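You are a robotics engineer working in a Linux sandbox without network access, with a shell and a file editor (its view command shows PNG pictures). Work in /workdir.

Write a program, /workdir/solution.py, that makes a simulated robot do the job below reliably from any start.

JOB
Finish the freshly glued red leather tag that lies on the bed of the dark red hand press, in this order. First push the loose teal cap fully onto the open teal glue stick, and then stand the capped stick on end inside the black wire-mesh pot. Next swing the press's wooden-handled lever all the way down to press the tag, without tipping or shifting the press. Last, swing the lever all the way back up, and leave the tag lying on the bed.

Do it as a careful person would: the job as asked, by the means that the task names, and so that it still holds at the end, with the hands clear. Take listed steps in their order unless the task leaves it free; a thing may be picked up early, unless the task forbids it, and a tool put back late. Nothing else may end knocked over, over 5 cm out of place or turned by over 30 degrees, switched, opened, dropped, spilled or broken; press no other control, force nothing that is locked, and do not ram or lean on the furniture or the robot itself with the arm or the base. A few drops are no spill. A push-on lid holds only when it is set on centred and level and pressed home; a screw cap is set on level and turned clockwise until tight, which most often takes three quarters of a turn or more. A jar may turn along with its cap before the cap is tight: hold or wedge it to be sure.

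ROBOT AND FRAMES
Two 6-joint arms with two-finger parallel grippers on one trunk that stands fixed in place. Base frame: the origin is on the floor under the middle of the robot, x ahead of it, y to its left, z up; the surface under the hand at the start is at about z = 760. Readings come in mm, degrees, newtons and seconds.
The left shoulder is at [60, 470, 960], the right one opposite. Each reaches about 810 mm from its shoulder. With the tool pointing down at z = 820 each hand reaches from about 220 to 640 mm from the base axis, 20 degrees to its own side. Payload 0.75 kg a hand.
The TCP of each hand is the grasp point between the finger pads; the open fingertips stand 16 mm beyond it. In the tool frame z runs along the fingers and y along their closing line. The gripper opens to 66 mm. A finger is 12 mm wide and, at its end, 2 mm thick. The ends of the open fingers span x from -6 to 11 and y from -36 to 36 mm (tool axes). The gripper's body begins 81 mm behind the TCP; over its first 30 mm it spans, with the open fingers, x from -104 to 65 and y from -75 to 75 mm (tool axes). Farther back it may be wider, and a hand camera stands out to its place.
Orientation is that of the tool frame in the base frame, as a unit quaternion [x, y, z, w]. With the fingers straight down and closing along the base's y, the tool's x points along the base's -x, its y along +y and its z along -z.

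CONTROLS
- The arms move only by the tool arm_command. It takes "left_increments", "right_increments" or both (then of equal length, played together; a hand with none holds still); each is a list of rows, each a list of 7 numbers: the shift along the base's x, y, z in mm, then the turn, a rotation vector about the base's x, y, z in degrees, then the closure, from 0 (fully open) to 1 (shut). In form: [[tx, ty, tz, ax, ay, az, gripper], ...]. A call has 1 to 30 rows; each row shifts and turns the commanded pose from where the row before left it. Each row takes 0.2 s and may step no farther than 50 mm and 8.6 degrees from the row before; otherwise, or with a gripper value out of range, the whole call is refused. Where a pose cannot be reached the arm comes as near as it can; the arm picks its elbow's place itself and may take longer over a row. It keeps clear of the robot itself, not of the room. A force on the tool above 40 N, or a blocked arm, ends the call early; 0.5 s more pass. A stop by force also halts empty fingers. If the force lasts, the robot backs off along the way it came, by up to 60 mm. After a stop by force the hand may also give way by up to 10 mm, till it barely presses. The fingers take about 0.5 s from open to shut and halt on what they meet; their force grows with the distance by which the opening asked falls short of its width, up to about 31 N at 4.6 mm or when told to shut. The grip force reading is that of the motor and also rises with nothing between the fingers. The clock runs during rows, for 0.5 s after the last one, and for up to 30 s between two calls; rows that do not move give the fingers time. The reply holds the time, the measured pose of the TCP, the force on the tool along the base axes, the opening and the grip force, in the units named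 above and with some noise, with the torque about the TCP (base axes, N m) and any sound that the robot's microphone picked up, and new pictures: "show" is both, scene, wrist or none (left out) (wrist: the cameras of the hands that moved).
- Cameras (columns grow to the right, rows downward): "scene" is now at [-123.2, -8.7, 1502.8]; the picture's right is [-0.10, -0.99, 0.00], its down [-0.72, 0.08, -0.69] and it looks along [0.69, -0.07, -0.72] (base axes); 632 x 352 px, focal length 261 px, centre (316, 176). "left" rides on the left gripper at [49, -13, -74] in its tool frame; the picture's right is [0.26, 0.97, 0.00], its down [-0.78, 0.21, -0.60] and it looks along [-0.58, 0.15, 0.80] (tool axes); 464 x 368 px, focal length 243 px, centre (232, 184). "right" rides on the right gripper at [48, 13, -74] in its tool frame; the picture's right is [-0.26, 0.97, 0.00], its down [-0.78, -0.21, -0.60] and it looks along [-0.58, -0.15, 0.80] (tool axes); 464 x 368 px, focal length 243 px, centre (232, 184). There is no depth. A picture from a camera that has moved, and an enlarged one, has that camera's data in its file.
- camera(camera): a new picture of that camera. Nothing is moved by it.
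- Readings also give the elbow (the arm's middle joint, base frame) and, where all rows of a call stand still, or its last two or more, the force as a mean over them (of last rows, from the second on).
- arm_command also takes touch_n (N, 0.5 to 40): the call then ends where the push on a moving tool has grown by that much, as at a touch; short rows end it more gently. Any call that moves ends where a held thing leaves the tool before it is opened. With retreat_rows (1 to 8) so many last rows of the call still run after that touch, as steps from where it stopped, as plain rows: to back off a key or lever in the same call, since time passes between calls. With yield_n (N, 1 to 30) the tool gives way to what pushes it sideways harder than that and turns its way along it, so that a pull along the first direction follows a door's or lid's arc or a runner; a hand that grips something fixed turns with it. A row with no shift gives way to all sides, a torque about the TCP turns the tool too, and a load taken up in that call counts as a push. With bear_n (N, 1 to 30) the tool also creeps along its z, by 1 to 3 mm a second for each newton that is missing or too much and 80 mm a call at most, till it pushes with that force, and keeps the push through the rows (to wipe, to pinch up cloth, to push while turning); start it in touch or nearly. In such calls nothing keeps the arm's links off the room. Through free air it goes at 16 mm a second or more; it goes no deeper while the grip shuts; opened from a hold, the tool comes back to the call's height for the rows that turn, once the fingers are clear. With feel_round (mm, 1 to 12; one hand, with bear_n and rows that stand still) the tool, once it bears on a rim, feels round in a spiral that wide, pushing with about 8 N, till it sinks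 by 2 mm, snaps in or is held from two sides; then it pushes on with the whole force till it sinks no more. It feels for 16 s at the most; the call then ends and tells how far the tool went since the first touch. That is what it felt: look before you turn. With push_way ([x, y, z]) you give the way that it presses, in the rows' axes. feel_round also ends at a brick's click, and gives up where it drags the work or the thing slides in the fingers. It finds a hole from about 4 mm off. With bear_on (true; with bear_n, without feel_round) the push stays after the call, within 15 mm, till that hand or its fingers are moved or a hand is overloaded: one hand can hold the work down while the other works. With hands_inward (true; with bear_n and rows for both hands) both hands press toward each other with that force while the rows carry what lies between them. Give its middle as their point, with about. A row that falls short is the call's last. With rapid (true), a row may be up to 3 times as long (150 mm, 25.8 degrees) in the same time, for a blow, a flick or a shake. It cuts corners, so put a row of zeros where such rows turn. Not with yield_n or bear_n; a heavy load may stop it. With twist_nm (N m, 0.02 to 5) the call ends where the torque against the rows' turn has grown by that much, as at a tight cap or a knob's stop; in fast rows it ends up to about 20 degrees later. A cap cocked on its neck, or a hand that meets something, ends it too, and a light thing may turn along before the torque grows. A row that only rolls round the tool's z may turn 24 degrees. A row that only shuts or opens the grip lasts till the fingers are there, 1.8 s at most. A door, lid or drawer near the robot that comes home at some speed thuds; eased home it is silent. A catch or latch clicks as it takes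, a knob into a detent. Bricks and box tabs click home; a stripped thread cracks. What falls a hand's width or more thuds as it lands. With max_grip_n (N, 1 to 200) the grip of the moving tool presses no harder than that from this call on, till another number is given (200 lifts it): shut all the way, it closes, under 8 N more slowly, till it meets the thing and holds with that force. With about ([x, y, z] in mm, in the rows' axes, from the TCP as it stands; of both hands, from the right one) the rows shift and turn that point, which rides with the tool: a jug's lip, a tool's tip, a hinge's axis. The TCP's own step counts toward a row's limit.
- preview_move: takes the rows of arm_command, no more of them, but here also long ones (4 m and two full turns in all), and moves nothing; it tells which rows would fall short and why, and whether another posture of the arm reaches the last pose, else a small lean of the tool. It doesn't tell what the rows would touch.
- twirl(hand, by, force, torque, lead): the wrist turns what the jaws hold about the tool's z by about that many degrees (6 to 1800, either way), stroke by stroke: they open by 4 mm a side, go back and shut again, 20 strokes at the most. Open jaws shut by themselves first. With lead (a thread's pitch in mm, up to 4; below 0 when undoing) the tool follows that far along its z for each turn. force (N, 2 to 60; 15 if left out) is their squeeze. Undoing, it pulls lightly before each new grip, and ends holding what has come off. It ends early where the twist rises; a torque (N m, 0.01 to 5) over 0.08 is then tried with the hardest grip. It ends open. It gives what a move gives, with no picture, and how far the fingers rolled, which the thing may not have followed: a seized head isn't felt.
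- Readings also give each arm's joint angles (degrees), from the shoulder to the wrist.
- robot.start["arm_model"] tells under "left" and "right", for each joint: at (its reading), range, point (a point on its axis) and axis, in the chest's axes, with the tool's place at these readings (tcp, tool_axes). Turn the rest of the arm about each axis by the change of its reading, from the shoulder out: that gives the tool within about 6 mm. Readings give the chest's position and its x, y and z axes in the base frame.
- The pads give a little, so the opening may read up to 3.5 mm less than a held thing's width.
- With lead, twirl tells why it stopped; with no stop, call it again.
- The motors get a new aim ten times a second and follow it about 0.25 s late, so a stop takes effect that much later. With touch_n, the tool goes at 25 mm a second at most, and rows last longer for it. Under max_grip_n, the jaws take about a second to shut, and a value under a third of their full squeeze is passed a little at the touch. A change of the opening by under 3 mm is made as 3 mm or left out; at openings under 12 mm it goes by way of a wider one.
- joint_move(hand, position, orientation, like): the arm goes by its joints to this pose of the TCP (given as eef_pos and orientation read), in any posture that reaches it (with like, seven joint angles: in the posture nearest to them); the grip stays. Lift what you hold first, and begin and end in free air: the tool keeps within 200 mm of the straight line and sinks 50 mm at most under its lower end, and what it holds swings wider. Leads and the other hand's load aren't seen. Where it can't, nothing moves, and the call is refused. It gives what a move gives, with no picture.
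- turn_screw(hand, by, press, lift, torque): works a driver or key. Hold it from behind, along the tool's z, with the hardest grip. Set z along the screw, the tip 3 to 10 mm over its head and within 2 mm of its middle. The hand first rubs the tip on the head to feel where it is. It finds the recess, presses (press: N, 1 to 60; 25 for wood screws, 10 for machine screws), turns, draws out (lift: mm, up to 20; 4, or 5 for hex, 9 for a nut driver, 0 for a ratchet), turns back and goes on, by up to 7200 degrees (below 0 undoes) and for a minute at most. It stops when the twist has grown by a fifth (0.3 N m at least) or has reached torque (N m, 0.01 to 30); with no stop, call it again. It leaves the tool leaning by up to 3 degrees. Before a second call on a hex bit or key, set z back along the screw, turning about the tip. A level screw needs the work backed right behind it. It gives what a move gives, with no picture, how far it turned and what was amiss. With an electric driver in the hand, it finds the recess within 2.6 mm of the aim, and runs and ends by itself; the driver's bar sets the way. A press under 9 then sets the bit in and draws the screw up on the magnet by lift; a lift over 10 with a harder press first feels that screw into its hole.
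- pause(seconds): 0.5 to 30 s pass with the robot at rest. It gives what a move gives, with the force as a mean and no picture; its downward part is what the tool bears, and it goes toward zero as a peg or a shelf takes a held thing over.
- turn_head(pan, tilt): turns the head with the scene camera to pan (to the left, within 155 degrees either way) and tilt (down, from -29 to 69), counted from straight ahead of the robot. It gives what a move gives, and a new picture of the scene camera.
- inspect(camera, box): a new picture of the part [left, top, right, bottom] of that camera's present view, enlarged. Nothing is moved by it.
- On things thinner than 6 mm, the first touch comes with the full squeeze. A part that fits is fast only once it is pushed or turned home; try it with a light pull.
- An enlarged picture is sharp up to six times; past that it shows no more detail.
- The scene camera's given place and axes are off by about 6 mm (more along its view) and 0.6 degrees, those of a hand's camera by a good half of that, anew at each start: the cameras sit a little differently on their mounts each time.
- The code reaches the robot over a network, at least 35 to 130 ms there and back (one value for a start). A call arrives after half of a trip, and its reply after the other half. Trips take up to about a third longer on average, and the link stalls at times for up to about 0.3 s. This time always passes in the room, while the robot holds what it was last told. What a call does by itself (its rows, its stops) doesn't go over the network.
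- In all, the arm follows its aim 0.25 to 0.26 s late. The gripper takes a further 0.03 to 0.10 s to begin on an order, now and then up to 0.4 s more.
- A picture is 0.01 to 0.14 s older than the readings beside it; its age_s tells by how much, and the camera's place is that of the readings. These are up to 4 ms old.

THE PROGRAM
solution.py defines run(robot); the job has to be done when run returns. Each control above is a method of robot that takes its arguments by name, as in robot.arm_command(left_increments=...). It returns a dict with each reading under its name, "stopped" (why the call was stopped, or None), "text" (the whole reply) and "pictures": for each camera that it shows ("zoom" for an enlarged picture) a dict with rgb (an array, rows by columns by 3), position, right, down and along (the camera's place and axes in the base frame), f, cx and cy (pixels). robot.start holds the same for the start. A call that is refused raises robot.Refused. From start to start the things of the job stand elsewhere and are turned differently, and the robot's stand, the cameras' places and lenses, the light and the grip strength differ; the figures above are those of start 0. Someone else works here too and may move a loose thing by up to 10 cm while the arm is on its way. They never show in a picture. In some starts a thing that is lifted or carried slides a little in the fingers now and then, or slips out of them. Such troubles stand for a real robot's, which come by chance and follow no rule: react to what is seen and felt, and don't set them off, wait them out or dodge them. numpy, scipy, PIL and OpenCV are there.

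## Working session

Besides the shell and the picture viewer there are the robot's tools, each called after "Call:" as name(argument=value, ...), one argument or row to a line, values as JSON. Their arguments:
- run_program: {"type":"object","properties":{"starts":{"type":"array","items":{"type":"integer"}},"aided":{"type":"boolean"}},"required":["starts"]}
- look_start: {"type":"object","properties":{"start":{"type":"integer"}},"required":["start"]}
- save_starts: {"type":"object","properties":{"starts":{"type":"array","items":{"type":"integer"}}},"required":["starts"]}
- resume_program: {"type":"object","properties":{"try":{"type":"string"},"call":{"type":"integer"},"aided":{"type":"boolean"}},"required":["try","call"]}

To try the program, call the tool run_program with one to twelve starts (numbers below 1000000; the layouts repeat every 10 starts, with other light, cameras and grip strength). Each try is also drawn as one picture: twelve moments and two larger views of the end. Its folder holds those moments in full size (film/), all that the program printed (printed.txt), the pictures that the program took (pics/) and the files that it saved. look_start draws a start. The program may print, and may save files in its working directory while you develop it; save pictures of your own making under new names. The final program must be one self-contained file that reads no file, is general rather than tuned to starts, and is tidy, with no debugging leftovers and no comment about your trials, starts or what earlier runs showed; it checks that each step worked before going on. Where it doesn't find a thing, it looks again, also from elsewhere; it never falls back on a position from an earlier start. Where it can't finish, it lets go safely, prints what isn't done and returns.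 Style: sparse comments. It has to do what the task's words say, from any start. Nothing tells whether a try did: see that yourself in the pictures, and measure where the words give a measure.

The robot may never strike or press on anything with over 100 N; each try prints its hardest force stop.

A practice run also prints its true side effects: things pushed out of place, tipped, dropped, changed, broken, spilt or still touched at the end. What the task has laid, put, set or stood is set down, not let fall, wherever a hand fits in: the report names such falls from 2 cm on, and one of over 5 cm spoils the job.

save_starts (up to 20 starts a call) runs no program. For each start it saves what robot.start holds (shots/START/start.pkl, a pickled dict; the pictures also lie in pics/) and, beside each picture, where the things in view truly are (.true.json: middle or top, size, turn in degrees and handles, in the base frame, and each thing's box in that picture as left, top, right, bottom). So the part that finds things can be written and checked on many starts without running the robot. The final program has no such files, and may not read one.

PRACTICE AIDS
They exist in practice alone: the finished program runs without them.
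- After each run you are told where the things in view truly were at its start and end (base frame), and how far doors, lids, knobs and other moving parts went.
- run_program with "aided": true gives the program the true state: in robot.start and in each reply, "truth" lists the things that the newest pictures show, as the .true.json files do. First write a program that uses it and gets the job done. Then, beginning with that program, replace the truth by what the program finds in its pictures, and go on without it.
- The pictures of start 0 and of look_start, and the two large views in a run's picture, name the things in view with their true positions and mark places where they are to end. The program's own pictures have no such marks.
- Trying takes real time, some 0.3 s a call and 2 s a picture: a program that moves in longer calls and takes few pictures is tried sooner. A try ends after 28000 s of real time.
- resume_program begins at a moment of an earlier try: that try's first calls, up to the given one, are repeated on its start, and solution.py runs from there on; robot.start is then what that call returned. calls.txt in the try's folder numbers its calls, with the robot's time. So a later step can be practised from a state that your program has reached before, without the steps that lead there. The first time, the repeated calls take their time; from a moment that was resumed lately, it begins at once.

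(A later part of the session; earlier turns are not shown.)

```bash
cd /workdir && wc -l src/*.py && cat src/a_base.py src/b_see.py
```

```text
  238 src/a_base.py
  286 src/b_see.py
  243 src/c_arm.py
   99 src/d_plan.py
  407 src/e_job.py
 1273 total
"""Cap the glue stick, stand it in the mesh pot, then work the press lever down and up."""
import cv2
import numpy as np
from scipy.optimize import least_squares
from scipy.spatial.transform import Rotation

UP = np.array([0.0, 0.0, 1.0])
TABLE = 760.0
JOINTS = [0, 1, 3, 4, 5, 6]
DEAD_BAND = np.radians([0.12, 1.0, 0.35, 0.3, 0.3, 0.4])
REACH = 592.0
OPENING = 66.0
TIP = np.array([3.6, 0.0, 16.0])
MOUNT = np.array([48.3, 12.6, -73.7])
FINGER = np.array([[14.7, 47.5, -15.0], [8.7, 32.8, 16.0], [-1.4, 32.75, 16.0], [-17.2, 36.9, -30.0]])
FINGER_HULLS = [np.array([[9.5, 0, 17], [9.5, 2, 17], [-1.4, 0, 17], [19, 0, -30], [19, 21, -30], [-22, 0, -45], [-22, 30, -45]]),
                np.array([[20, 3, -30], [20, 22, -30], [26, 4, -38], [26, 30, -38], [26, 36, -50], [-22, 4, -50], [-22, 36, -50]])]

RADIUS = 10.0
CAP_HEIGHT = 20.4
LABEL = (13.3, 57.1)
STICK_HEIGHT = 74.0
SEAT = 59.2
POT_RADIUS, POT_HEIGHT, POT_FLOOR = 40.0, 98.0, 4.0

PIVOT = np.array([0.0, 0.0, 50.0])
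LEVER_UP = 48.0
HANDLE = ((133.0, 23.0), (190.0, 32.0))
HANDLE_RADIUS = 12.2
GROOVE = np.array([8.7, 0.0, 16.0])
GROOVE_GAP = 12.0
PUSH = (158.0, 37.5)


class Trouble(Exception):
    """A step did not work out."""


def note(*args):
    pass


# ---------------------------------------------------------------- geometry

def unit(v):
    return v / np.maximum(np.linalg.norm(v, axis=-1, keepdims=True), 1e-12)


def norm(v):
    return float(np.linalg.norm(v))


def turn(vector):
    return Rotation.from_rotvec(vector).as_matrix()


def turn_of(matrix):
    return Rotation.from_matrix(matrix).as_rotvec()


def angle(a, b):
    return float(np.degrees(np.arccos(np.clip(unit(a) @ unit(b), -1, 1))))


def swing(a, b):
    """The shortest turn that takes direction a to direction b."""
    return turn(unit(np.cross(a, b)) * np.radians(angle(a, b)))


def level(heading):
    return np.array([np.cos(np.radians(heading)), np.sin(np.radians(heading)), 0.0])


def heading_of(v):
    return float(np.degrees(np.arctan2(v[1], v[0])))


def attitude(heading, tilt):
    """Tool frame with the fingers pointing down, leaning by tilt toward heading."""
    return turn(UP * np.radians(heading)) @ turn([0, -np.radians(tilt), 0]) @ np.diag([-1.0, 1.0, -1.0])


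# ---------------------------------------------------------------- pictures

class View:
    """A picture with its camera."""

    def __init__(self, picture):
        self.rgb = picture['rgb']
        self.at = np.array(picture['position'], float)
        self.axes = np.array([picture['right'], picture['down'], picture['along']], float).T
        self.f = float(picture['f'])
        self.centre = np.array([picture['cx'], picture['cy']], float)
        self.size = np.array(self.rgb.shape[1::-1])
        self.cache = {}
        self.hidden = np.zeros(self.rgb.shape[:2], np.uint8)

    def project(self, points):
        c = (points - self.at) @ self.axes
        return self.centre + self.f * c[..., :2] / np.maximum(c[..., 2:], 1.0)

    def ray(self, pixels):
        u = (np.asarray(pixels, float) - self.centre) / self.f
        return unit(np.concatenate([u, np.ones(u.shape[:-1] + (1,))], -1) @ self.axes.T)

    def on_level(self, pixels, z):
        d = self.ray(pixels)
        return self.at + d * (z - self.at[2]) / np.minimum(d[..., 2:], -1e-3)

    def scale(self, point):
        return self.f / max((point - self.at) @ self.axes[:, 2], 1.0)

    def inside(self, pixels, margin=3):
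        return np.all((pixels > margin) & (pixels < self.size - margin), -1)

    def hide(self, points):
        """Leave out what lies behind the hull of these points."""
        pixels = np.clip(self.project(points), -8000, 8000).astype(np.int32)
        cv2.fillConvexPoly(self.hidden, cv2.convexHull(pixels), 1)

    def visible(self, pixels):
        u = np.clip(pixels, 0, self.size - 1).astype(int)
        return self.inside(pixels) & (self.hidden[u[..., 1], u[..., 0]] == 0)

    def channel(self, name):
        if name not in self.cache:
            r, g, b = np.moveaxis(self.rgb.astype(np.float32), -1, 0)
            self.cache[name] = {'teal': lambda: (g + b) / 2 - r,
                                'pale': lambda: r.copy(),
                                'shade': lambda: g.copy(),
                                'light': lambda: g.copy(),
                                'red': lambda: 70 * np.log((r + 15) / (g + 15)),
                                'wood': lambda: 100 * np.log((g + 15) / (b + 15)),
                                'dark': lambda: -80 * np.log(r + g + b + 40)}[name]()
        return self.cache[name]

    def sample(self, name, pixels):
        u = (pixels - 0.5).astype(np.float32)
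        flat = u.reshape(-1, u.shape[-2], 2)
        values = cv2.remap(self.channel(name), flat[..., 0], flat[..., 1], cv2.INTER_LINEAR,
                           borderMode=cv2.BORDER_REPLICATE)
        return values.reshape(u.shape[:-1])

    def edges(self, name, pixels, normals, reach):
        """Along each normal, the place and height of the channel's steepest fall."""
        steps = np.arange(-reach - 1, reach + 1.01, 0.5)
        along = normals[:, ::-1] * [-1, 1]
        line = pixels[:, None] + steps[:, None] * normals[:, None]
        profile = np.mean([self.sample(name, line + k * along[:, None]) for k in range(-2, 3)], 0)
        fall = cv2.GaussianBlur(profile[:, :-4] - profile[:, 4:], (7, 1), 1.2)
        if name == 'shade':
            fall = np.abs(fall) * 3
        i = np.clip(fall.argmax(1), 1, fall.shape[1] - 2)
        a, b, c = (fall[np.arange(len(i)), i + k] for k in (-1, 0, 1))
        shift = steps[2 + i] + 0.5 * np.clip(0.5 * (a - c) / np.minimum(a - 2 * b + c, -1e-6), -1, 1)
        return pixels + shift[:, None] * normals, b * self.visible(pixels)


def fit_outline(view, outline, start, reaches, prior):
    """Fit outline(x) -> (pixels, normals, channels) to the picture's edges.

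    Returns x and, for each outline point, whether an edge lies on it."""
    x = np.array(start, float)
    for reach in reaches:
        pixels, normals, names = outline(x)
        found, height = np.zeros_like(pixels), np.zeros(len(pixels))
        for name in set(names):
            k = names == name
            found[k], height[k] = view.edges(name, pixels[k], normals[k], reach)
        seen = height > 6

        def misfit(step):
            return np.r_[seen * np.sum((outline(x + step)[0] - found) * normals, 1), prior(x + step)]

        result = least_squares(misfit, np.zeros(len(x)), loss='cauchy', f_scale=max(reach / 6, 0.4), max_nfev=15)
        x = x + result.x
    return x, seen & (np.abs(result.fun[:len(seen)]) < 1.2)


def round_outline(view, parts, base, axis):
    """Outline points of a turned body.

    A part is (kind, radius, height, extent, count, channel, middle): both 'side' lines from height to
    extent, or that share of the 'near' or 'far' arc at height; an 'end' is whichever arc is in outline."""
    to_camera = view.at - base
    above = to_camera @ axis
    e1 = to_camera - above * axis
    distance = norm(e1)
    e1 = unit(e1)
    e2 = np.cross(axis, e1)
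    rows, names = [], []
    for kind, r, h, extent, n, name, middle in parts:
        limb = np.arccos(min(r / max(distance, 1e-6), 0.999))
        if kind == 'end':
            kind = 'far' if (above - h) * (h - middle) > 0 else 'near'
        if kind == 'side':
            heights, around = np.tile(np.linspace(h, extent, n // 2), 2), np.repeat([limb, -limb], n // 2)
        elif kind == 'near':
            heights, around = np.full(n, h), np.linspace(-extent, extent, n) * limb
        else:
            heights, around = np.full(n, h), np.pi + np.linspace(-extent, extent, n) * (np.pi - limb)
        rows.append(np.c_[np.full(n, r), heights, around, np.full(n, kind == 'side'), np.full(n, (kind == 'near') * np.sign(h - middle))])
        names += [name] * n
    r, h, around, side, up = np.vstack(rows).T[:, :, None]
    radial = np.cos(around) * e1 + np.sin(around) * e2
    points = base + h * axis + r * radial
    tangents = side * axis + (1 - side) * np.cross(axis, radial)
    pixels = view.project(points)
    normals = unit(view.project(points + 0.05 * tangents) - pixels)[:, ::-1] * [1, -1]
    outward = view.project(points + np.where(up, up * axis, radial)) - pixels
    normals *= np.sign(np.sum(normals * outward, 1))[:, None]
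    return pixels, normals, np.array(names)


class Body:
    """The pose of a turned body: the middle of its foot and its axis."""

    def __init__(self, base, axis, score=0.0):
        self.base, self.axis, self.score = np.array(base, float), unit(np.array(axis, float)), score
        self.shares = []

    def point(self, height):
        return self.base + height * self.axis

    def upright(self):
        return angle(self.axis, UP) < 12

    def hull(self, radius, height):
        e = unit(np.cross(self.axis, [0.31, 0.83, 0.47]))
        ring = radius * turn(np.outer(np.arange(16) * np.pi / 8, self.axis)) @ e
        return np.vstack([self.base + ring, self.point(height) + ring])

    def moved(self, x, pivot):
        e = unit(np.cross(self.axis, [0.31, 0.83, 0.47]))
        axis = unit(self.axis + (x[3] * e + x[4] * np.cross(self.axis, e)) / 50)
        return Body(self.point(pivot) + x[:3] - pivot * axis, axis)


def merits(view, outline, ways, shifts, across):
    """How well outline(shift) lies on the picture's edges, for each of the shifts along the ways."""
    pixels, normals, names = outline(np.zeros(3))
    trials = pixels + np.tensordot(shifts, [outline(way)[0] - pixels for way in ways], 1)
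    total = np.zeros(len(shifts))
    for name in set(names) - {'shade'}:
        at, step = trials[:, names == name], across * normals[names == name]
        total += (np.clip(view.sample(name, at - step) - view.sample(name, at + step), -15, 25) * view.visible(at)).sum(1)
    return total / len(pixels)


def search(view, outline, middle, span):
    """The shift of up to span mm that lays the outline best on edges."""
    step = max(span / 12, 0.8)
    ticks = np.arange(-span, span + 0.01, step)
    ways = np.array([*view.axes.T[:2], unit(middle - view.at)])
    shifts = np.stack(np.meshgrid(ticks, ticks, span * np.linspace(-1, 1, 7)), -1).reshape(-1, 3)
    merit = merits(view, outline, ways, shifts, max(1.2 * step * view.scale(middle), 1.5))
    return shifts[(merit - np.abs(shifts).sum(1) / (10 * span)).argmax()] @ ways


def scan(view, outline, places):
    """The best place on the table round each of the places, with its merit."""
    ticks = np.arange(-30, 30.1, 3.0)
    shifts = np.stack(np.meshgrid(ticks, ticks), -1).reshape(-1, 2)
    for place in places:
        merit = merits(view, lambda shift: outline(place + shift), np.eye(3)[:2], shifts, max(3 * view.scale(place), 1.5))
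        yield merit.max(), place + np.r_[shifts[merit.argmax()], 0]


def table_places(view):
    places = np.array([[x, y, TABLE] for x in range(220, 840, 60) for y in range(-600, 601, 60)])
    return places[view.inside(view.project(places), -10)]


def share(hit, visible):
    return float(hit.sum() / max(visible.sum(), 0.3 * len(hit)))


def fit_body(view, parts, guess, span, hold_axis=0.02, hold_place=0.0):
    """Fit a turned body that lies within span mm of the guess."""
    pivot = parts[0][6]
    scale = view.scale(guess.point(pivot))

    def outline(x):
        body = guess.moved(np.r_[x, 0, 0], pivot)
        return round_outline(view, parts, body.base, body.axis)

    x = np.r_[search(view, outline, guess.point(pivot), span), 0, 0]
    for reaches, hold in (((max(2 * scale, 4), max(scale, 3)), max(hold_axis, 0.5)), ((3, 2), hold_axis)):
        x, hit = fit_outline(view, outline, x, reaches, lambda x: np.r_[x[:3] * hold_place, x[3:] * hold])
    body = guess.moved(x, pivot)
    visible = view.visible(outline(x)[0])
    body.score = share(hit, visible)
    cuts = np.cumsum([part[4] for part in parts])[:-1]
    body.shares = [share(*part) for part in zip(np.split(hit, cuts), np.split(visible, cuts))]
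    note('fit', view, outline(x)[0][visible], hit[visible])
    return body


def fit_freely(view, parts, guess, span):
    """Like fit_body; while the fit is poor, guesses that lean to and from the camera are tried too."""
    best = fit_body(view, parts, guess, span)
    across, middle = unit(np.cross(guess.axis, view.at - guess.base)), parts[0][6]
    for lean in (3.5, -3.5, 7, -7):
        if best.score < 0.8:
            axis = turn(across * np.radians(lean)) @ guess.axis
            best = max(best, fit_body(view, parts, Body(guess.point(middle) - middle * axis, axis), span), key=lambda b: b.score)
    return best


# ---------------------------------------------------------------- the things

class Shape:
    """A teal thing: its height, the height to grip it at, its edges, and the bounds of its teal patch."""

    def __init__(self, name, height, grip, parts, teal):
        self.name, self.height, self.grip, self.parts, self.teal = name, height, grip, parts, teal
        heights = [part[2] for part in teal]
        self.middle = (min(heights) + max(heights)) / 2


def seated(parts):
    return [(kind, r, h + SEAT, extent + SEAT * (kind == 'side'), n, name, 35) for kind, r, h, extent, n, name, _ in parts]


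SHELL = [('side', RADIUS, 1.5, CAP_HEIGHT - 2.5, 24, 'teal', 10), ('end', 9.4, CAP_HEIGHT, 0.7, 18, 'teal', 10),
         ('end', RADIUS, 0, 0.9, 18, 'teal', 10)]
CROWN = [('near', 9.35, CAP_HEIGHT, 0.9, 18, 'shade', 10)]
BAND = [('side', RADIUS, LABEL[0] + 1.5, LABEL[1] - 3, 40, 'teal', 35),
        ('near', RADIUS, LABEL[0], 0.85, 14, 'teal', 35), ('near', RADIUS, LABEL[1], 0.85, 14, 'teal', 35)]
KNOB = [('end', 9.5, 0.3, 0.8, 8, 'pale', 35)]
GLUE = [('side', 7.5, 69, 72, 6, 'pale', 60), ('end', 6.5, 73.6, 0.6, 10, 'pale', 60)]
POT = [('side', 39, 12, 86, 20, 'dark', 50), ('far', POT_RADIUS, 97, 1.0, 40, 'dark', 97), ('near', 39.5, 1, 0.9, 16, 'dark', 50)]

CAP = Shape('cap', CAP_HEIGHT, 6.5, SHELL + CROWN, SHELL)
OPEN = Shape('open stick', STICK_HEIGHT, 50.0, BAND + KNOB + GLUE,
             [('side', RADIUS, 15, 45, 8, 'teal', 35), BAND[1], ('near', RADIUS, LABEL[1], 0.65, 6, 'teal', 35)])
CAPPED = Shape('capped stick', SEAT + CAP_HEIGHT, 72.0, BAND + KNOB + seated(SHELL[:2] + CROWN), BAND[:2] + seated(SHELL[:2]))
SHAPES = (CAP, OPEN, CAPPED)
WAYS = np.array([level(a)[:2] for a in range(0, 360, 15)])


def teal_blobs(view, scale):
    """Outlines of the teal patches that could be the cap or the stick, at about this many pixels a mm."""
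    grey = np.median(view.rgb[::4, ::4].reshape(-1, 3), 0) + 1.0
    balanced = cv2.GaussianBlur(view.rgb, (0, 0), 0.8) * np.clip(grey[1] / grey, 0.8, 1.25)
    r, g, b = np.moveaxis(balanced, -1, 0)
    mask = (g - r > 0.24 * g) & (g - r > 10) & (b - r > 0.45 * (g - r)) & (b - r < 1.3 * (g - r)) & (view.hidden == 0)
    mask = mask.astype(np.uint8)
    for operation, radius in ((cv2.MORPH_CLOSE, 2.0), (cv2.MORPH_OPEN, 1.3)):
        size = 2 * int(radius * scale + 0.5) + 1
        mask = cv2.morphologyEx(mask, operation, cv2.getStructuringElement(cv2.MORPH_ELLIPSE, (size, size)))
    contours, _ = cv2.findContours(mask, cv2.RETR_EXTERNAL, cv2.CHAIN_APPROX_NONE)
    return [c[:, 0] + 0.5 for c in contours if 90 < cv2.contourArea(c) / scale ** 2 < 4000 and view.inside(c[:, 0], 1).all()]


def blob_middle(blob):
    return (blob.min(0) + blob.max(0)) / 2


def blob_misfit(view, shape, body, blob):
    """By how many mm the body's teal outline and the patch differ in each direction."""
    pixels = round_outline(view, shape.teal, body.base, body.axis)[0]
    return ((pixels @ WAYS.T).max(0) - (blob @ WAYS.T).max(0) - 0.5) / view.scale(body.point(shape.middle))


def fit_blob(view, shape, blob, guess):
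    """Bring a body's outline round a patch; gives the body and the mean misfit."""
    middle = view.at + view.ray(blob_middle(blob)) * norm(guess.point(shape.middle) - view.at)
    guess = Body(middle - shape.middle * guess.axis, guess.axis)
    result = least_squares(lambda x: np.r_[blob_misfit(view, shape, guess.moved(x, shape.middle), blob), x[3:] * 0.3, x[:3] * 0.01],
                           np.zeros(5), loss='soft_l1', f_scale=0.5, max_nfev=15)
    return guess.moved(result.x, shape.middle), float(np.abs(result.fun[:len(WAYS)]).mean())


def postures(view, shape, blob):
    """The ways in which the shape, standing or lying on the table, would give this patch."""
    found = []
    for axis in [UP] + [level(a) for a in range(0, 360, 10)]:
        z = TABLE + (shape.middle if axis is UP else RADIUS)
        middle = view.on_level(blob_middle(blob), z)
        pixels = round_outline(view, shape.teal, middle - shape.middle * axis, axis)[0]
        body = Body(2 * middle - view.on_level(blob_middle(pixels), z) - shape.middle * axis, axis)
        found.append((float(np.abs(blob_misfit(view, shape, body, blob)).mean()), body))
    lying = min(found[1:], key=lambda f: f[0])
    turned = min((f for f in found[1:] if f[1].axis @ lying[1].axis < -0.8), key=lambda f: f[0])
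    return [f for f in (found[0], lying, turned) if f[0] < 2.5]


def identify(view, blob):
    """The merit, shape and pose of the thing on the table that best explains a patch."""
    options = [(0.0, None, None)]
    for shape in SHAPES:
        for misfit, guess in postures(view, shape, blob):
            body = fit_body(view, shape.parts, guess, 3, 1.0, 0.2)
            body.base, body.axis = guess.base, UP if guess.upright() else unit(body.axis * [1, 1, 0])
            options.append((body.score - misfit / 8 + 0.1 * body.axis[2], shape, body))
    note('identify', [(shape.name, round(float(merit), 2), int(body.axis[2])) for merit, shape, body in options[1:]])
    return max(options, key=lambda option: option[0])


def teal_things(view, enlarge):
    """What each likely teal patch of the picture is, judged from an enlarged picture of it."""
    for blob in teal_blobs(view, view.scale(view.on_level(view.centre, TABLE))):
        if any(postures(view, shape, blob) for shape in SHAPES):
            place = view.on_level(blob_middle(blob), TABLE + 25)
            close = enlarge(place, 60)
            blobs = teal_blobs(close, close.scale(place))
            if blobs:
                yield identify(close, min(blobs, key=lambda blob: norm(blob_middle(blob) - close.project(place))))


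def find_pot(view):
    _, base = max(scan(view, lambda base: round_outline(view, POT, base, UP), table_places(view)), key=lambda f: f[0])
    pot = fit_body(view, POT, Body(base, UP), 4, 3.0, 0.2)
    note('pot', pot.base, np.array(pot.shares))
    return Body(view.on_level(view.project(pot.point(50)), TABLE + 50) - 50 * UP, UP) if pot.score > 0.6 else None


def stick_in(view, pot):
    """The capped stick if it stands in the pot, whose rim and mesh break its teal patch up."""
    _, base = next(scan(view, lambda base: round_outline(view, CAPPED.parts, base, pot.axis), [pot.point(POT_FLOOR)]))
    stick = fit_body(view, CAPPED.parts, Body(base, pot.axis), 3, 0.5, 0.2)
    note('in pot', stick.base, stick.score, np.array(stick.shares))
    return stick if stick.score > 0.55 and stick.upright() else None


class Press:
    """The press's frame (on the table under the pivot, x from the handle to the pivot) and its lever's rise."""

    def __init__(self, origin, axes, rise=LEVER_UP):
        self.origin, self.axes, self.rise = np.array(origin, float), axes, rise
        self.score = self.tag = self.handle = 0.0

    def point(self, local):
        return self.origin + np.asarray(local, float) @ self.axes.T

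    def on_lever(self, out, up, rise=None):
        return self.point(PIVOT + turn([0, np.radians(self.rise if rise is None else rise), 0]) @ [-out, 0, up])

    def moved(self, x):
        middle = np.array([-60, 0, 40.0])
        axes = self.axes @ turn(x[3:6] / 100)
        return Press(self.point(middle + x[:3]) - axes @ middle, axes, self.rise + x[6] / 3)


# Edges of the press's left half: start, end, outward, half height, rounding, count, channel. The tag's comes first.
PRESS_EDGES = [((-86, 18, 31), (-28, 18, 31), (0, -1, 0), -1, 0, 6, 'light'),
               ((-85, 42.1, 28.5), (-19, 42.1, 28.5), (0, 1, 0), 1.5, 0, 12, 'light'),
               ((-88, 22, 28.5), (-88, 39, 28.5), (-1, 0, 0), 1.5, 0, 6, 'light'),
               ((-15.6, 27, 28.5), (-15.6, 39, 28.5), (1, 0, 0), 1.5, 0, 5, 'light'),
               ((-182, 41, 7.2), (-105, 41, 7.2), (0, 1, 0), 2.2, 5, 12, 'red'),
               ((-185, 4, 7.2), (-185, 39, 7.2), (-1, 0, 0), 2.2, 5, 5, 'red'),
               ((19, 32, 7.2), (19, 40, 7.2), (1, 0, 0), 2.2, 5, 3, 'red'),
               ((-171, 28.3, 14.5), (-153, 28.3, 14.5), (0, 1, 0), 0, 0, 4, 'wood'),
               ((-173.2, 3, 14.5), (-173.2, 25, 14.5), (-1, 0, 0), 0, 0, 4, 'wood'),
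               ((-150.5, 3, 14.5), (-150.5, 25, 14.5), (1, 0, 0), 0, 0, 4, 'wood')]
TAG_POINTS, DOME_POINTS = 12, 16


def press_outline(view, press):
    points, planes, names = [], [], []

    def add(start, end, outward, half, rounding, count, name):
        plane = unit(np.cross(end - start, start - view.at))
        plane *= np.sign(plane @ outward)
        points.append(np.linspace(start, end, count) + rounding * plane + half * np.sign(plane[2]) * UP)
        planes.append(np.tile(plane, (count, 1)))
        names.extend([name] * count)

    for start, end, outward, *rest in PRESS_EDGES:
        for mirror in np.array([[1, 1, 1], [1, -1, 1]]):
            add(press.point(start * mirror), press.point(end * mirror), press.axes @ (outward * mirror), *rest)
    foot, tip = (press.on_lever(*place) for place in HANDLE)
    axis, sight = unit(tip - foot), tip - view.at
    across = unit(np.cross(axis, sight))
    for k in (1, -1):
        add(foot + 5 * axis, tip - 3 * axis, k * across, 0, HANDLE_RADIUS, 10, 'wood')
    around = np.radians(np.linspace(-85, 85, DOME_POINTS))[:, None]
    plane = unit(np.cos(around) * unit(np.cross(sight, across)) + np.sin(around) * across - HANDLE_RADIUS * sight / (sight @ sight))
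    dome = plane @ (HANDLE_RADIUS ** 2 * np.eye(3) + (8 ** 2 - HANDLE_RADIUS ** 2) * np.outer(axis, axis))
    points.append(tip + dome / np.sqrt(np.sum(dome * plane, 1))[:, None])
    planes.append(plane)
    names.extend(['wood'] * DOME_POINTS)
    return view.project(np.vstack(points)), unit((np.vstack(planes) @ view.axes)[:, :2]), np.array(names)


def fit_press(view, guess, span, hold_lever=100.0, hold_level=0.05):
    def outline(x):
        return press_outline(view, guess.moved(np.r_[x, 0, 0, 0, 0]))

    middle = guess.point([-60, 0, 40])
    shift = search(view, lambda shift: outline(shift @ guess.axes), middle, span)
    hold = np.array([0.02, 0.02, 0.02, hold_level, hold_level, 0.05, hold_lever])
    x, hit = fit_outline(view, outline, np.r_[shift @ guess.axes, 0, 0, 0, 0], (14, 8, 5, 3, 2), lambda x: x * hold)
    press = guess.moved(x)
    visible = view.visible(outline(x)[0])
    press.score, press.tag, press.handle = share(hit, visible), hit[:TAG_POINTS].mean(), hit[-DOME_POINTS:].mean()
    note('fit', view, outline(x)[0][visible], hit[visible])
    note('press', press.origin, np.degrees(turn_of(press.axes)), press.rise, press.score, press.tag, press.handle)
    return press


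def search_press(view):
    size = int(50 * view.scale(view.on_level(view.centre, TABLE)))
    redness = cv2.blur(np.clip(view.channel('red'), 0, 50), (size, size))
    places = table_places(view)
    u = np.clip(view.project(places), 0, view.size - 1).astype(int)
    places = places[np.argsort(-redness[u[:, 1], u[:, 0]])[:8]]
    options = []
    for yaw in range(-180, 180, 10):
        axes = turn(UP * np.radians(yaw))
        for merit, middle in scan(view, lambda middle: press_outline(view, Press(middle + 100 * axes[:, 0], axes)), places):
            options.append((merit, Press(middle + 100 * axes[:, 0], axes)))
    return max(options, key=lambda option: option[0])[1]


def find_press(view, last):
    press = last and fit_press(view, last, 6, 0.3, 1.0)
    if not press or press.score < 0.7:
        press = fit_press(view, search_press(view), 6, 0.3, 1.0)
    press.origin = view.on_level(view.project(press.origin), TABLE)
    return press if press.score > 0.55 else None
```

```bash
cd /workdir && cat src/c_arm.py src/d_plan.py
```

```text
# ---------------------------------------------------------------- arms

def finger_outline(view, place):
    pixels, normals = [], []
    for corners in (FINGER, FINGER * [1, -1, 1]):
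        u = view.project((corners - place[:3] - view.at) @ turn(place[3:] / 100) + view.at)
        for i, share in enumerate((np.linspace(0.05, 0.95, 14), np.linspace(0.2, 0.8, 5), np.linspace(0.05, 0.95, 14))):
            normal = unit(u[i + 1] - u[i])[::-1] * [1, -1]
            pixels.append(u[i] + share[:, None] * (u[i + 1] - u[i]))
            normals.append(np.tile(normal * np.sign(normal @ (u[i] - u.mean(0))), (len(share), 1)))
    pixels = np.vstack(pixels)
    return pixels, np.vstack(normals), np.array(['dark'] * len(pixels))


class Arm:
    def __init__(self, robot, side):
        self.robot, self.side = robot, side
        self.sign = 1 if side == 'left' else -1
        model = robot.start['arm_model'][side]
        chest = np.array(robot.start['chest position'])
        self.rest = np.radians(np.array(model['at'])[JOINTS])
        self.points = np.array(model['point'])[JOINTS] + chest
        self.axes = unit(np.array(model['axis'])[JOINTS])
        self.rest_p = np.array(model['tcp']) + chest
        self.rest_r = Rotation.from_matrix(np.array(model['tool_axes']).T).as_matrix()
        self.limits = np.radians(np.array(model['range'])[JOINTS])
        self.shoulder = self.points[1]
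        self.closure = 0.0
        self.sounds = []
        self.holding = self.held = None
        self.plumb = UP
        self.bias = np.zeros(6)
        self.camera_shift, self.camera_turn = np.zeros(3), np.eye(3)
        self.read(robot.start)
        self.rebase()
        self.lens = robot.start['pictures'][side]
        view = View(self.lens)
        self.mount_p, self.mount_r = self.r.T @ (view.at - self.p), self.r.T @ view.axes

    def read(self, reply):
        self.reply = reply
        if reply.get('heard'):
            self.sounds += reply['heard'].replace(',', ' ').split()
        self.p = np.array(reply[self.side + '_eef_pos'])
        self.r = Rotation.from_quat(reply[self.side + '_orientation']).as_matrix()
        self.q = np.radians(np.array(reply[self.side + '_joint angles'])[JOINTS])
        self.gap = reply[self.side + '_finger_gap']
        self.force = np.array(reply.get(self.side + '_mean force', reply[self.side + '_wrist_force']))
        return reply

    def rebase(self):
        self.aim_p, self.aim_r = self.p.copy(), self.r.copy()

    def forward(self, q):
        r, t, points, axes = np.eye(3), np.zeros(3), [], []
        for point, axis, step in zip(self.points, self.axes, turn(self.axes * (q - self.rest)[:, None])):
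            points.append(r @ point + t)
            axes.append(r @ axis)
            t = t + r @ (point - step @ point)
            r = r @ step
        p = r @ self.rest_p + t
        return p, r @ self.rest_r, np.vstack([np.cross(axes, p - np.array(points)).T, np.array(axes).T])

    def inverse(self, p, r, near=None):
        q = np.array(self.q if near is None else near)
        weight = np.array([1, 1, 1, 200, 200, 200])
        for _ in range(30):
            p1, r1, jacobian = self.forward(q)
            jacobian = jacobian * weight[:, None]
            error = np.r_[p - p1, turn_of(r @ r1.T)] * weight
            step = np.linalg.solve(jacobian.T @ jacobian + 25 * np.eye(6), jacobian.T @ error)
            q += step * min(1.0, 0.3 / max(np.abs(step).max(), 1e-9))
            if np.abs(step).max() < 1e-6:
                break
        return q

    def bearing(self, point):
        return heading_of(point - self.shoulder)

    def stretch(self, p, r):
        """How far the wrist is from the shoulder at this pose."""
        return norm(p - 200 * r[:, 2] - self.shoulder)

    def tip(self):
        return self.p + self.r @ TIP

    def play(self, poses, rest=0, may_stop=False, **options):
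        """Command the poses, one a row, and learn where the joints rest against their command."""
        before = self.inverse(self.p, self.r)
        rows, p, r = [], self.aim_p, self.aim_r
        trail, aim = before + self.bias, before
        for p1, r1 in poses:
            rows.append([float(v) for v in (*(p1 - p), *np.degrees(turn_of(r1 @ r.T)), self.closure)])
            p, r = p1, r1
            aim = self.inverse(p, r, aim)
            trail = np.clip(trail, aim - DEAD_BAND, aim + DEAD_BAND)
        rows += [[0.0] * 6 + [self.closure]] * rest
        for i in range(0, len(rows), 30):
            self.read(self.robot.arm_command(**{self.side + '_increments': rows[i:i + 30]}, **options))
            if self.reply['stopped']:
                note('stopped', self.reply['stopped'])
                self.rebase()
                if may_stop:
                    return False
                raise Trouble(f'the {self.side} arm was stopped')
        self.aim_p, self.aim_r = p, r
        if poses:
            self.bias = trail - self.inverse(self.p, self.r)
        return True

    def line(self, p, r, step, start=None):
        p0, r0 = start or (self.aim_p, self.aim_r)
        twist = turn_of(r @ r0.T)
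        n = int(max(norm(p - p0) / step, np.degrees(norm(twist)) / 6)) + 1
        return [(p0 + (p - p0) * k / n, turn(twist * k / n) @ r0) for k in range(1, n + 1)]

    def move(self, p, r=None, step=25, **options):
        return self.play(self.line(np.array(p, float), self.aim_r if r is None else r, step), **options)

    def steer(self, p, r, step=8, **options):
        """Move so that the joints, which trail by their friction, come to rest at this pose."""
        now = self.inverse(self.p, self.r)
        return self.shift_joints(now, self.inverse(p, r) - now, step, **options)

    def shift_joints(self, now, need, step=8, **options):
        lead = self.bias + np.sign(need) * np.minimum(DEAD_BAND, 0.6 * DEAD_BAND + 0.5 * np.abs(need))
        n = int(norm(self.forward(now + need)[0] - self.p) / step) + 1
        poses = [(self.aim_p, self.aim_r)]
        for k in range(0 if n > 1 else 1, n + 1):
            poses += self.line(*self.forward(now + lead + need * k / n)[:2], 25, poses[-1])
        return self.play(poses[1:], **options)

    def settle(self, p, r, within=1.0, tries=8, point=TIP, step=8):
        """Bring a point of the tool to its place at this pose, by the arm's readings."""
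        goal = p + r @ point
        for attempt in range(tries):
            miss = goal - self.p - self.r @ point
            now = self.inverse(self.p, self.r)
            jacobian = self.forward(now)[2]
            at_point = jacobian[:3] + np.cross(jacobian[3:].T, self.r @ point).T
            need = self.inverse(p, r) - now
            if np.degrees(norm(turn_of(r @ self.r.T))) < 0.8 or attempt >= 3:
                if norm(miss) < within:
                    return True
                need[3:] = 0
                need[:3] = np.linalg.solve(at_point[:, :3], miss)
            need[np.abs(need) * np.maximum(np.linalg.norm(at_point, axis=0), 100) < 0.35 * within] = 0
            self.shift_joints(now, need, step)
            note('settle', np.degrees(need), np.degrees(self.inverse(self.p, self.r) - now), np.degrees(self.bias), goal - self.p - self.r @ point)
        return norm(goal - self.p - self.r @ point) < within

    def advance(self, way, depth):
        """Go along the way in short steps till the tool stays behind, then stop pushing; tells whether it did."""
        start, r, bias = self.p, self.r, self.bias
        need = self.inverse(start + depth * way, r) - self.inverse(start, r)
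        lead = bias + DEAD_BAND * np.clip(need / np.radians(0.4), -1, 1)
        gone = [0, 0, 0]
        for asked in np.arange(3, depth + 9, 3):
            self.move(*self.forward(self.inverse(start + asked * way, r) + lead)[:2])
            gone.append((self.p - start) @ way)
            note('advance', float(asked), gone[-1], self.force[2])
            if asked - gone[-1] > 6 and gone[-1] - gone[-3] < 2:
                self.relax(bias)
                return True
        return False

    def grip(self, gap, **options):
        self.closure = float(np.clip(1 - gap / OPENING, 0, 1))
        self.play([], rest=2, **options)

    def place(self, view, p, r):
        """Give a picture the hand camera's place at this pose of the tool, and leave the fingers out of it."""
        view.at, view.axes = p + r @ (self.mount_p + self.camera_shift), r @ self.camera_turn @ self.mount_r
        for hull in FINGER_HULLS:
            for k in (1, -1):
                view.hide(p + ((hull + [0, self.gap / 2 + 0.5, 0]) * [1, k, 1]) @ r.T)
        return view

    def foresee(self, p, r):
        return self.place(View(self.lens), p, r)

    def view_of(self, picture):
        view = View(picture)
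        self.r = Rotation.from_matrix(view.axes @ self.mount_r.T).as_matrix()
        self.p = view.at - self.r @ self.mount_p
        return self.place(view, self.p, self.r)

    def look(self):
        return self.view_of(self.robot.camera(camera=self.side)['pictures'][self.side])

    def zoom(self, points, margin):
        """An enlarged picture of the place of these points, with a margin in mm."""
        box = frame(self.foresee(self.p, self.r), points, margin)
        return self.view_of(self.robot.inspect(camera=self.side, box=box)['pictures']['zoom'])

    def in_hand(self, body):
        return Body(self.r.T @ (body.base - self.p), self.r.T @ body.axis, body.score)

    def in_room(self, body):
        return Body(self.r @ body.base + self.p, self.r @ body.axis, body.score)

    def past_load(self, view):
        if self.holding:
            view.hide(self.in_room(self.held).hull(RADIUS + 1.5, self.holding.height))
        return view

    def relax(self, bias):
        """Stop pushing, given how the joints rested against their command in free air."""
        self.bias = bias
        self.shift_joints(self.inverse(self.p, self.r), np.zeros(6))

    def calibrate(self):
        """Find where the hand's camera sits from the outline of the open fingers."""
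        self.camera_shift, self.camera_turn = np.zeros(3), np.eye(3)
        view = self.look()
        view.hidden[:] = 0
        view.at, view.axes = MOUNT * [1, -self.sign, 1], self.r.T @ view.axes
        span = np.arange(-10.5, 10.6, 1.5)
        shifts = np.stack(np.meshgrid(span, span, span), -1).reshape(-1, 3)
        pixels, normals, _ = finger_outline(view, np.zeros(6))
        slopes = [finger_outline(view, np.eye(6)[i])[0] - pixels for i in range(3)]
        trial = pixels + np.tensordot(shifts, slopes, 1)
        contrast = view.sample('dark', trial - 3 * normals) - view.sample('dark', trial + 3 * normals)
        best = shifts[np.clip(contrast, -15, 30).mean(1).argmax()]
        x, hit = fit_outline(view, lambda x: finger_outline(view, x), np.r_[best, 0, 0, 0], (6, 4, 2),
                             lambda x: x[3:] * 0.6)
        note('mount', x, hit.mean())
        if hit.mean() < 0.7:
            return False
        self.camera_shift, self.camera_turn = view.at + x[:3] - self.mount_p, turn(x[3:] / 100)
        return True


def frame(view, points, margin):
    """A box of the picture's shape round the points."""
    points = np.atleast_2d(points)
    pixels = view.project(points)
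    half = (pixels.max(0) - pixels.min(0)) / 2 + margin * view.scale(points.mean(0))
    half = view.size / 2 * np.clip((half / (view.size / 2)).max(), 1 / 6, 1)
    middle = np.clip((pixels.max(0) + pixels.min(0)) / 2, half, view.size - half)
    return [int(round(v)) for v in (*(middle - half), *(middle + half))]


# ---------------------------------------------------------------- ways for the arms

def cylinder_distance(points, body, radius, height):
    along = (points - body.base) @ body.axis
    out = np.linalg.norm(points - body.base - along[:, None] * body.axis, axis=1) - radius
    over = np.abs(along - height / 2) - height / 2
    return np.hypot(np.maximum(out, 0), np.maximum(over, 0)) + np.minimum(np.maximum(out, over), 0)


def press_cylinders(press):
    pivot = press.point(PIVOT)
    return [(Body(pivot, press.on_lever(198, 30) - pivot), 17, 202),
            (Body(press.point([0, -26, 45]), press.axes[:, 1]), 22, 52),
            *((Body(press.point([-90, y, 12]), press.axes[:, 0]), 21, 114) for y in (-27, 27)),
            *((Body(press.point([-190, y, 0]), press.axes[:, 0]), 17, 100) for y in (-31, 0, 31))]


def elbow_of(arm, wrist):
    way = unit(wrist - arm.shoulder)
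    half = min(norm(wrist - arm.shoulder) / 2, 302)
    return arm.shoulder + half * way + np.sqrt(303 ** 2 - half ** 2) * unit(UP - way[2] * way)


def clearance(arm, p, r, gap, obstacles):
    """The least distance from hand, forearm and load to the obstacles, which are cylinders."""
    spheres = [(x, k * (gap / 2 + y), z, size) for k in (1, -1)
               for x, y, z, size in ((3.6, 2, 11, 6), (1, 6, -8, 12), (0, 10, -33, 19), (0, 12, -60, 25))]
    spheres += [(0, y, -92, 24) for y in (-55, -27, 0, 27, 55)]
    spheres += [(-80, 0, -110, 32), (-40, 0, -110, 22), (55, -13 * arm.sign, -85, 15), (0, 0, -135, 35), (0, 0, -175, 38)]
    if arm.holding:
        spheres += [(*arm.held.point(height), 13) for height in np.arange(9, arm.holding.height, 16)]
    spheres = np.array(spheres, float)
    wrist = p - 200 * r[:, 2]
    forearm = np.linspace(wrist, elbow_of(arm, wrist), 8)
    points = np.vstack([p + spheres[:, :3] @ r.T, forearm])
    sizes = np.r_[spheres[:, 3], 42, 48, [30] * 6]
    return min(((cylinder_distance(points, *obstacle) - sizes).min() for obstacle in obstacles), default=100.0)


def pose_cost(arm, p, r, gap, obstacles):
    """Penalties for a stretched arm, a straight wrist and a near obstacle."""
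    wrist = p - 200 * r[:, 2]
    forearm = unit(wrist - elbow_of(arm, wrist))
    pitch = np.degrees(np.arcsin(forearm[2]) - np.arctan2(r[2, 2], r[:, 2] @ level(arm.bearing(wrist))))
    stretch = arm.stretch(p, r)
    return (0.3 * max(stretch - 565, 0) + 5 * max(stretch - REACH, 0) + 3 * max(16 - angle(forearm, r[:, 2]), 0)
            + max(-pitch, 0) + 3 * max(25 - clearance(arm, p, r, gap, obstacles), 0))


def best_heading(arm, tilt, tips, gap, obstacles):
    options = []
    for aside in (0, 10, -10, 20, -20, 30, -30, 45, -45, 60, -60):
        heading = arm.bearing(tips[0]) + aside
        r = attitude(heading, tilt)
        options.append((0.2 * abs(aside) + max(pose_cost(arm, tip - r @ TIP, r, gap, obstacles) for tip in tips), heading))
    return min(options)


def choose_hold(arms, places, obstacles):
    """The arm, and the tilt of its hand, that best serve all the places, and a heading for each."""
    options = []
    for arm in arms:
        for tilt in (4, 12, 18, 24, 30, 35, 40, 46):
            found = [best_heading(arm, tilt, tips, gap, obstacles) for tips, gap in places]
            options.append((abs(tilt - 12) + sum(cost for cost, _ in found), arm, tilt, [heading for _, heading in found]))
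    return min(options, key=lambda option: option[0])


def route(arm, p, r, obstacles):
    """Poses from the commanded one to this one, over or round the obstacles."""
    start = (arm.aim_p, arm.aim_r)
    gap = max(arm.gap, OPENING * (1 - arm.closure))

    def within_reach(p, r):
        return p - max(arm.stretch(p, r) - REACH, 0) * level(arm.bearing(p)) * 1.1, r

    def room(pose):
        return clearance(arm, *pose, gap, obstacles)

    enough = min(30, room(start) - 1, room((p, r)) - 1)
    options = []
    for back in (0, 80, 160):
        for rise in (None, 0, 30, 60, 100, 150, 200):
            vias = [] if rise is None else [
                within_reach(np.r_[a[0] - back * (a[0] > 220 + back), a[1], max(p[2], start[0][2]) + rise], b) for a, b in (start, (p, r))]
            poses = [start]
            for via in vias + [(p, r)]:
                poses += arm.line(*via, 22, poses[-1])
            options.append((min(map(room, poses)), poses[1:]))
            if options[-1][0] >= enough:
                note('route', back, rise, float(options[-1][0]))
                return poses[1:]
    least, poses = max(options, key=lambda option: option[0])
    note('route tight', float(least))
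    if least < min(enough, 8):
        raise Trouble('no clear way for the arm')
    return poses
```

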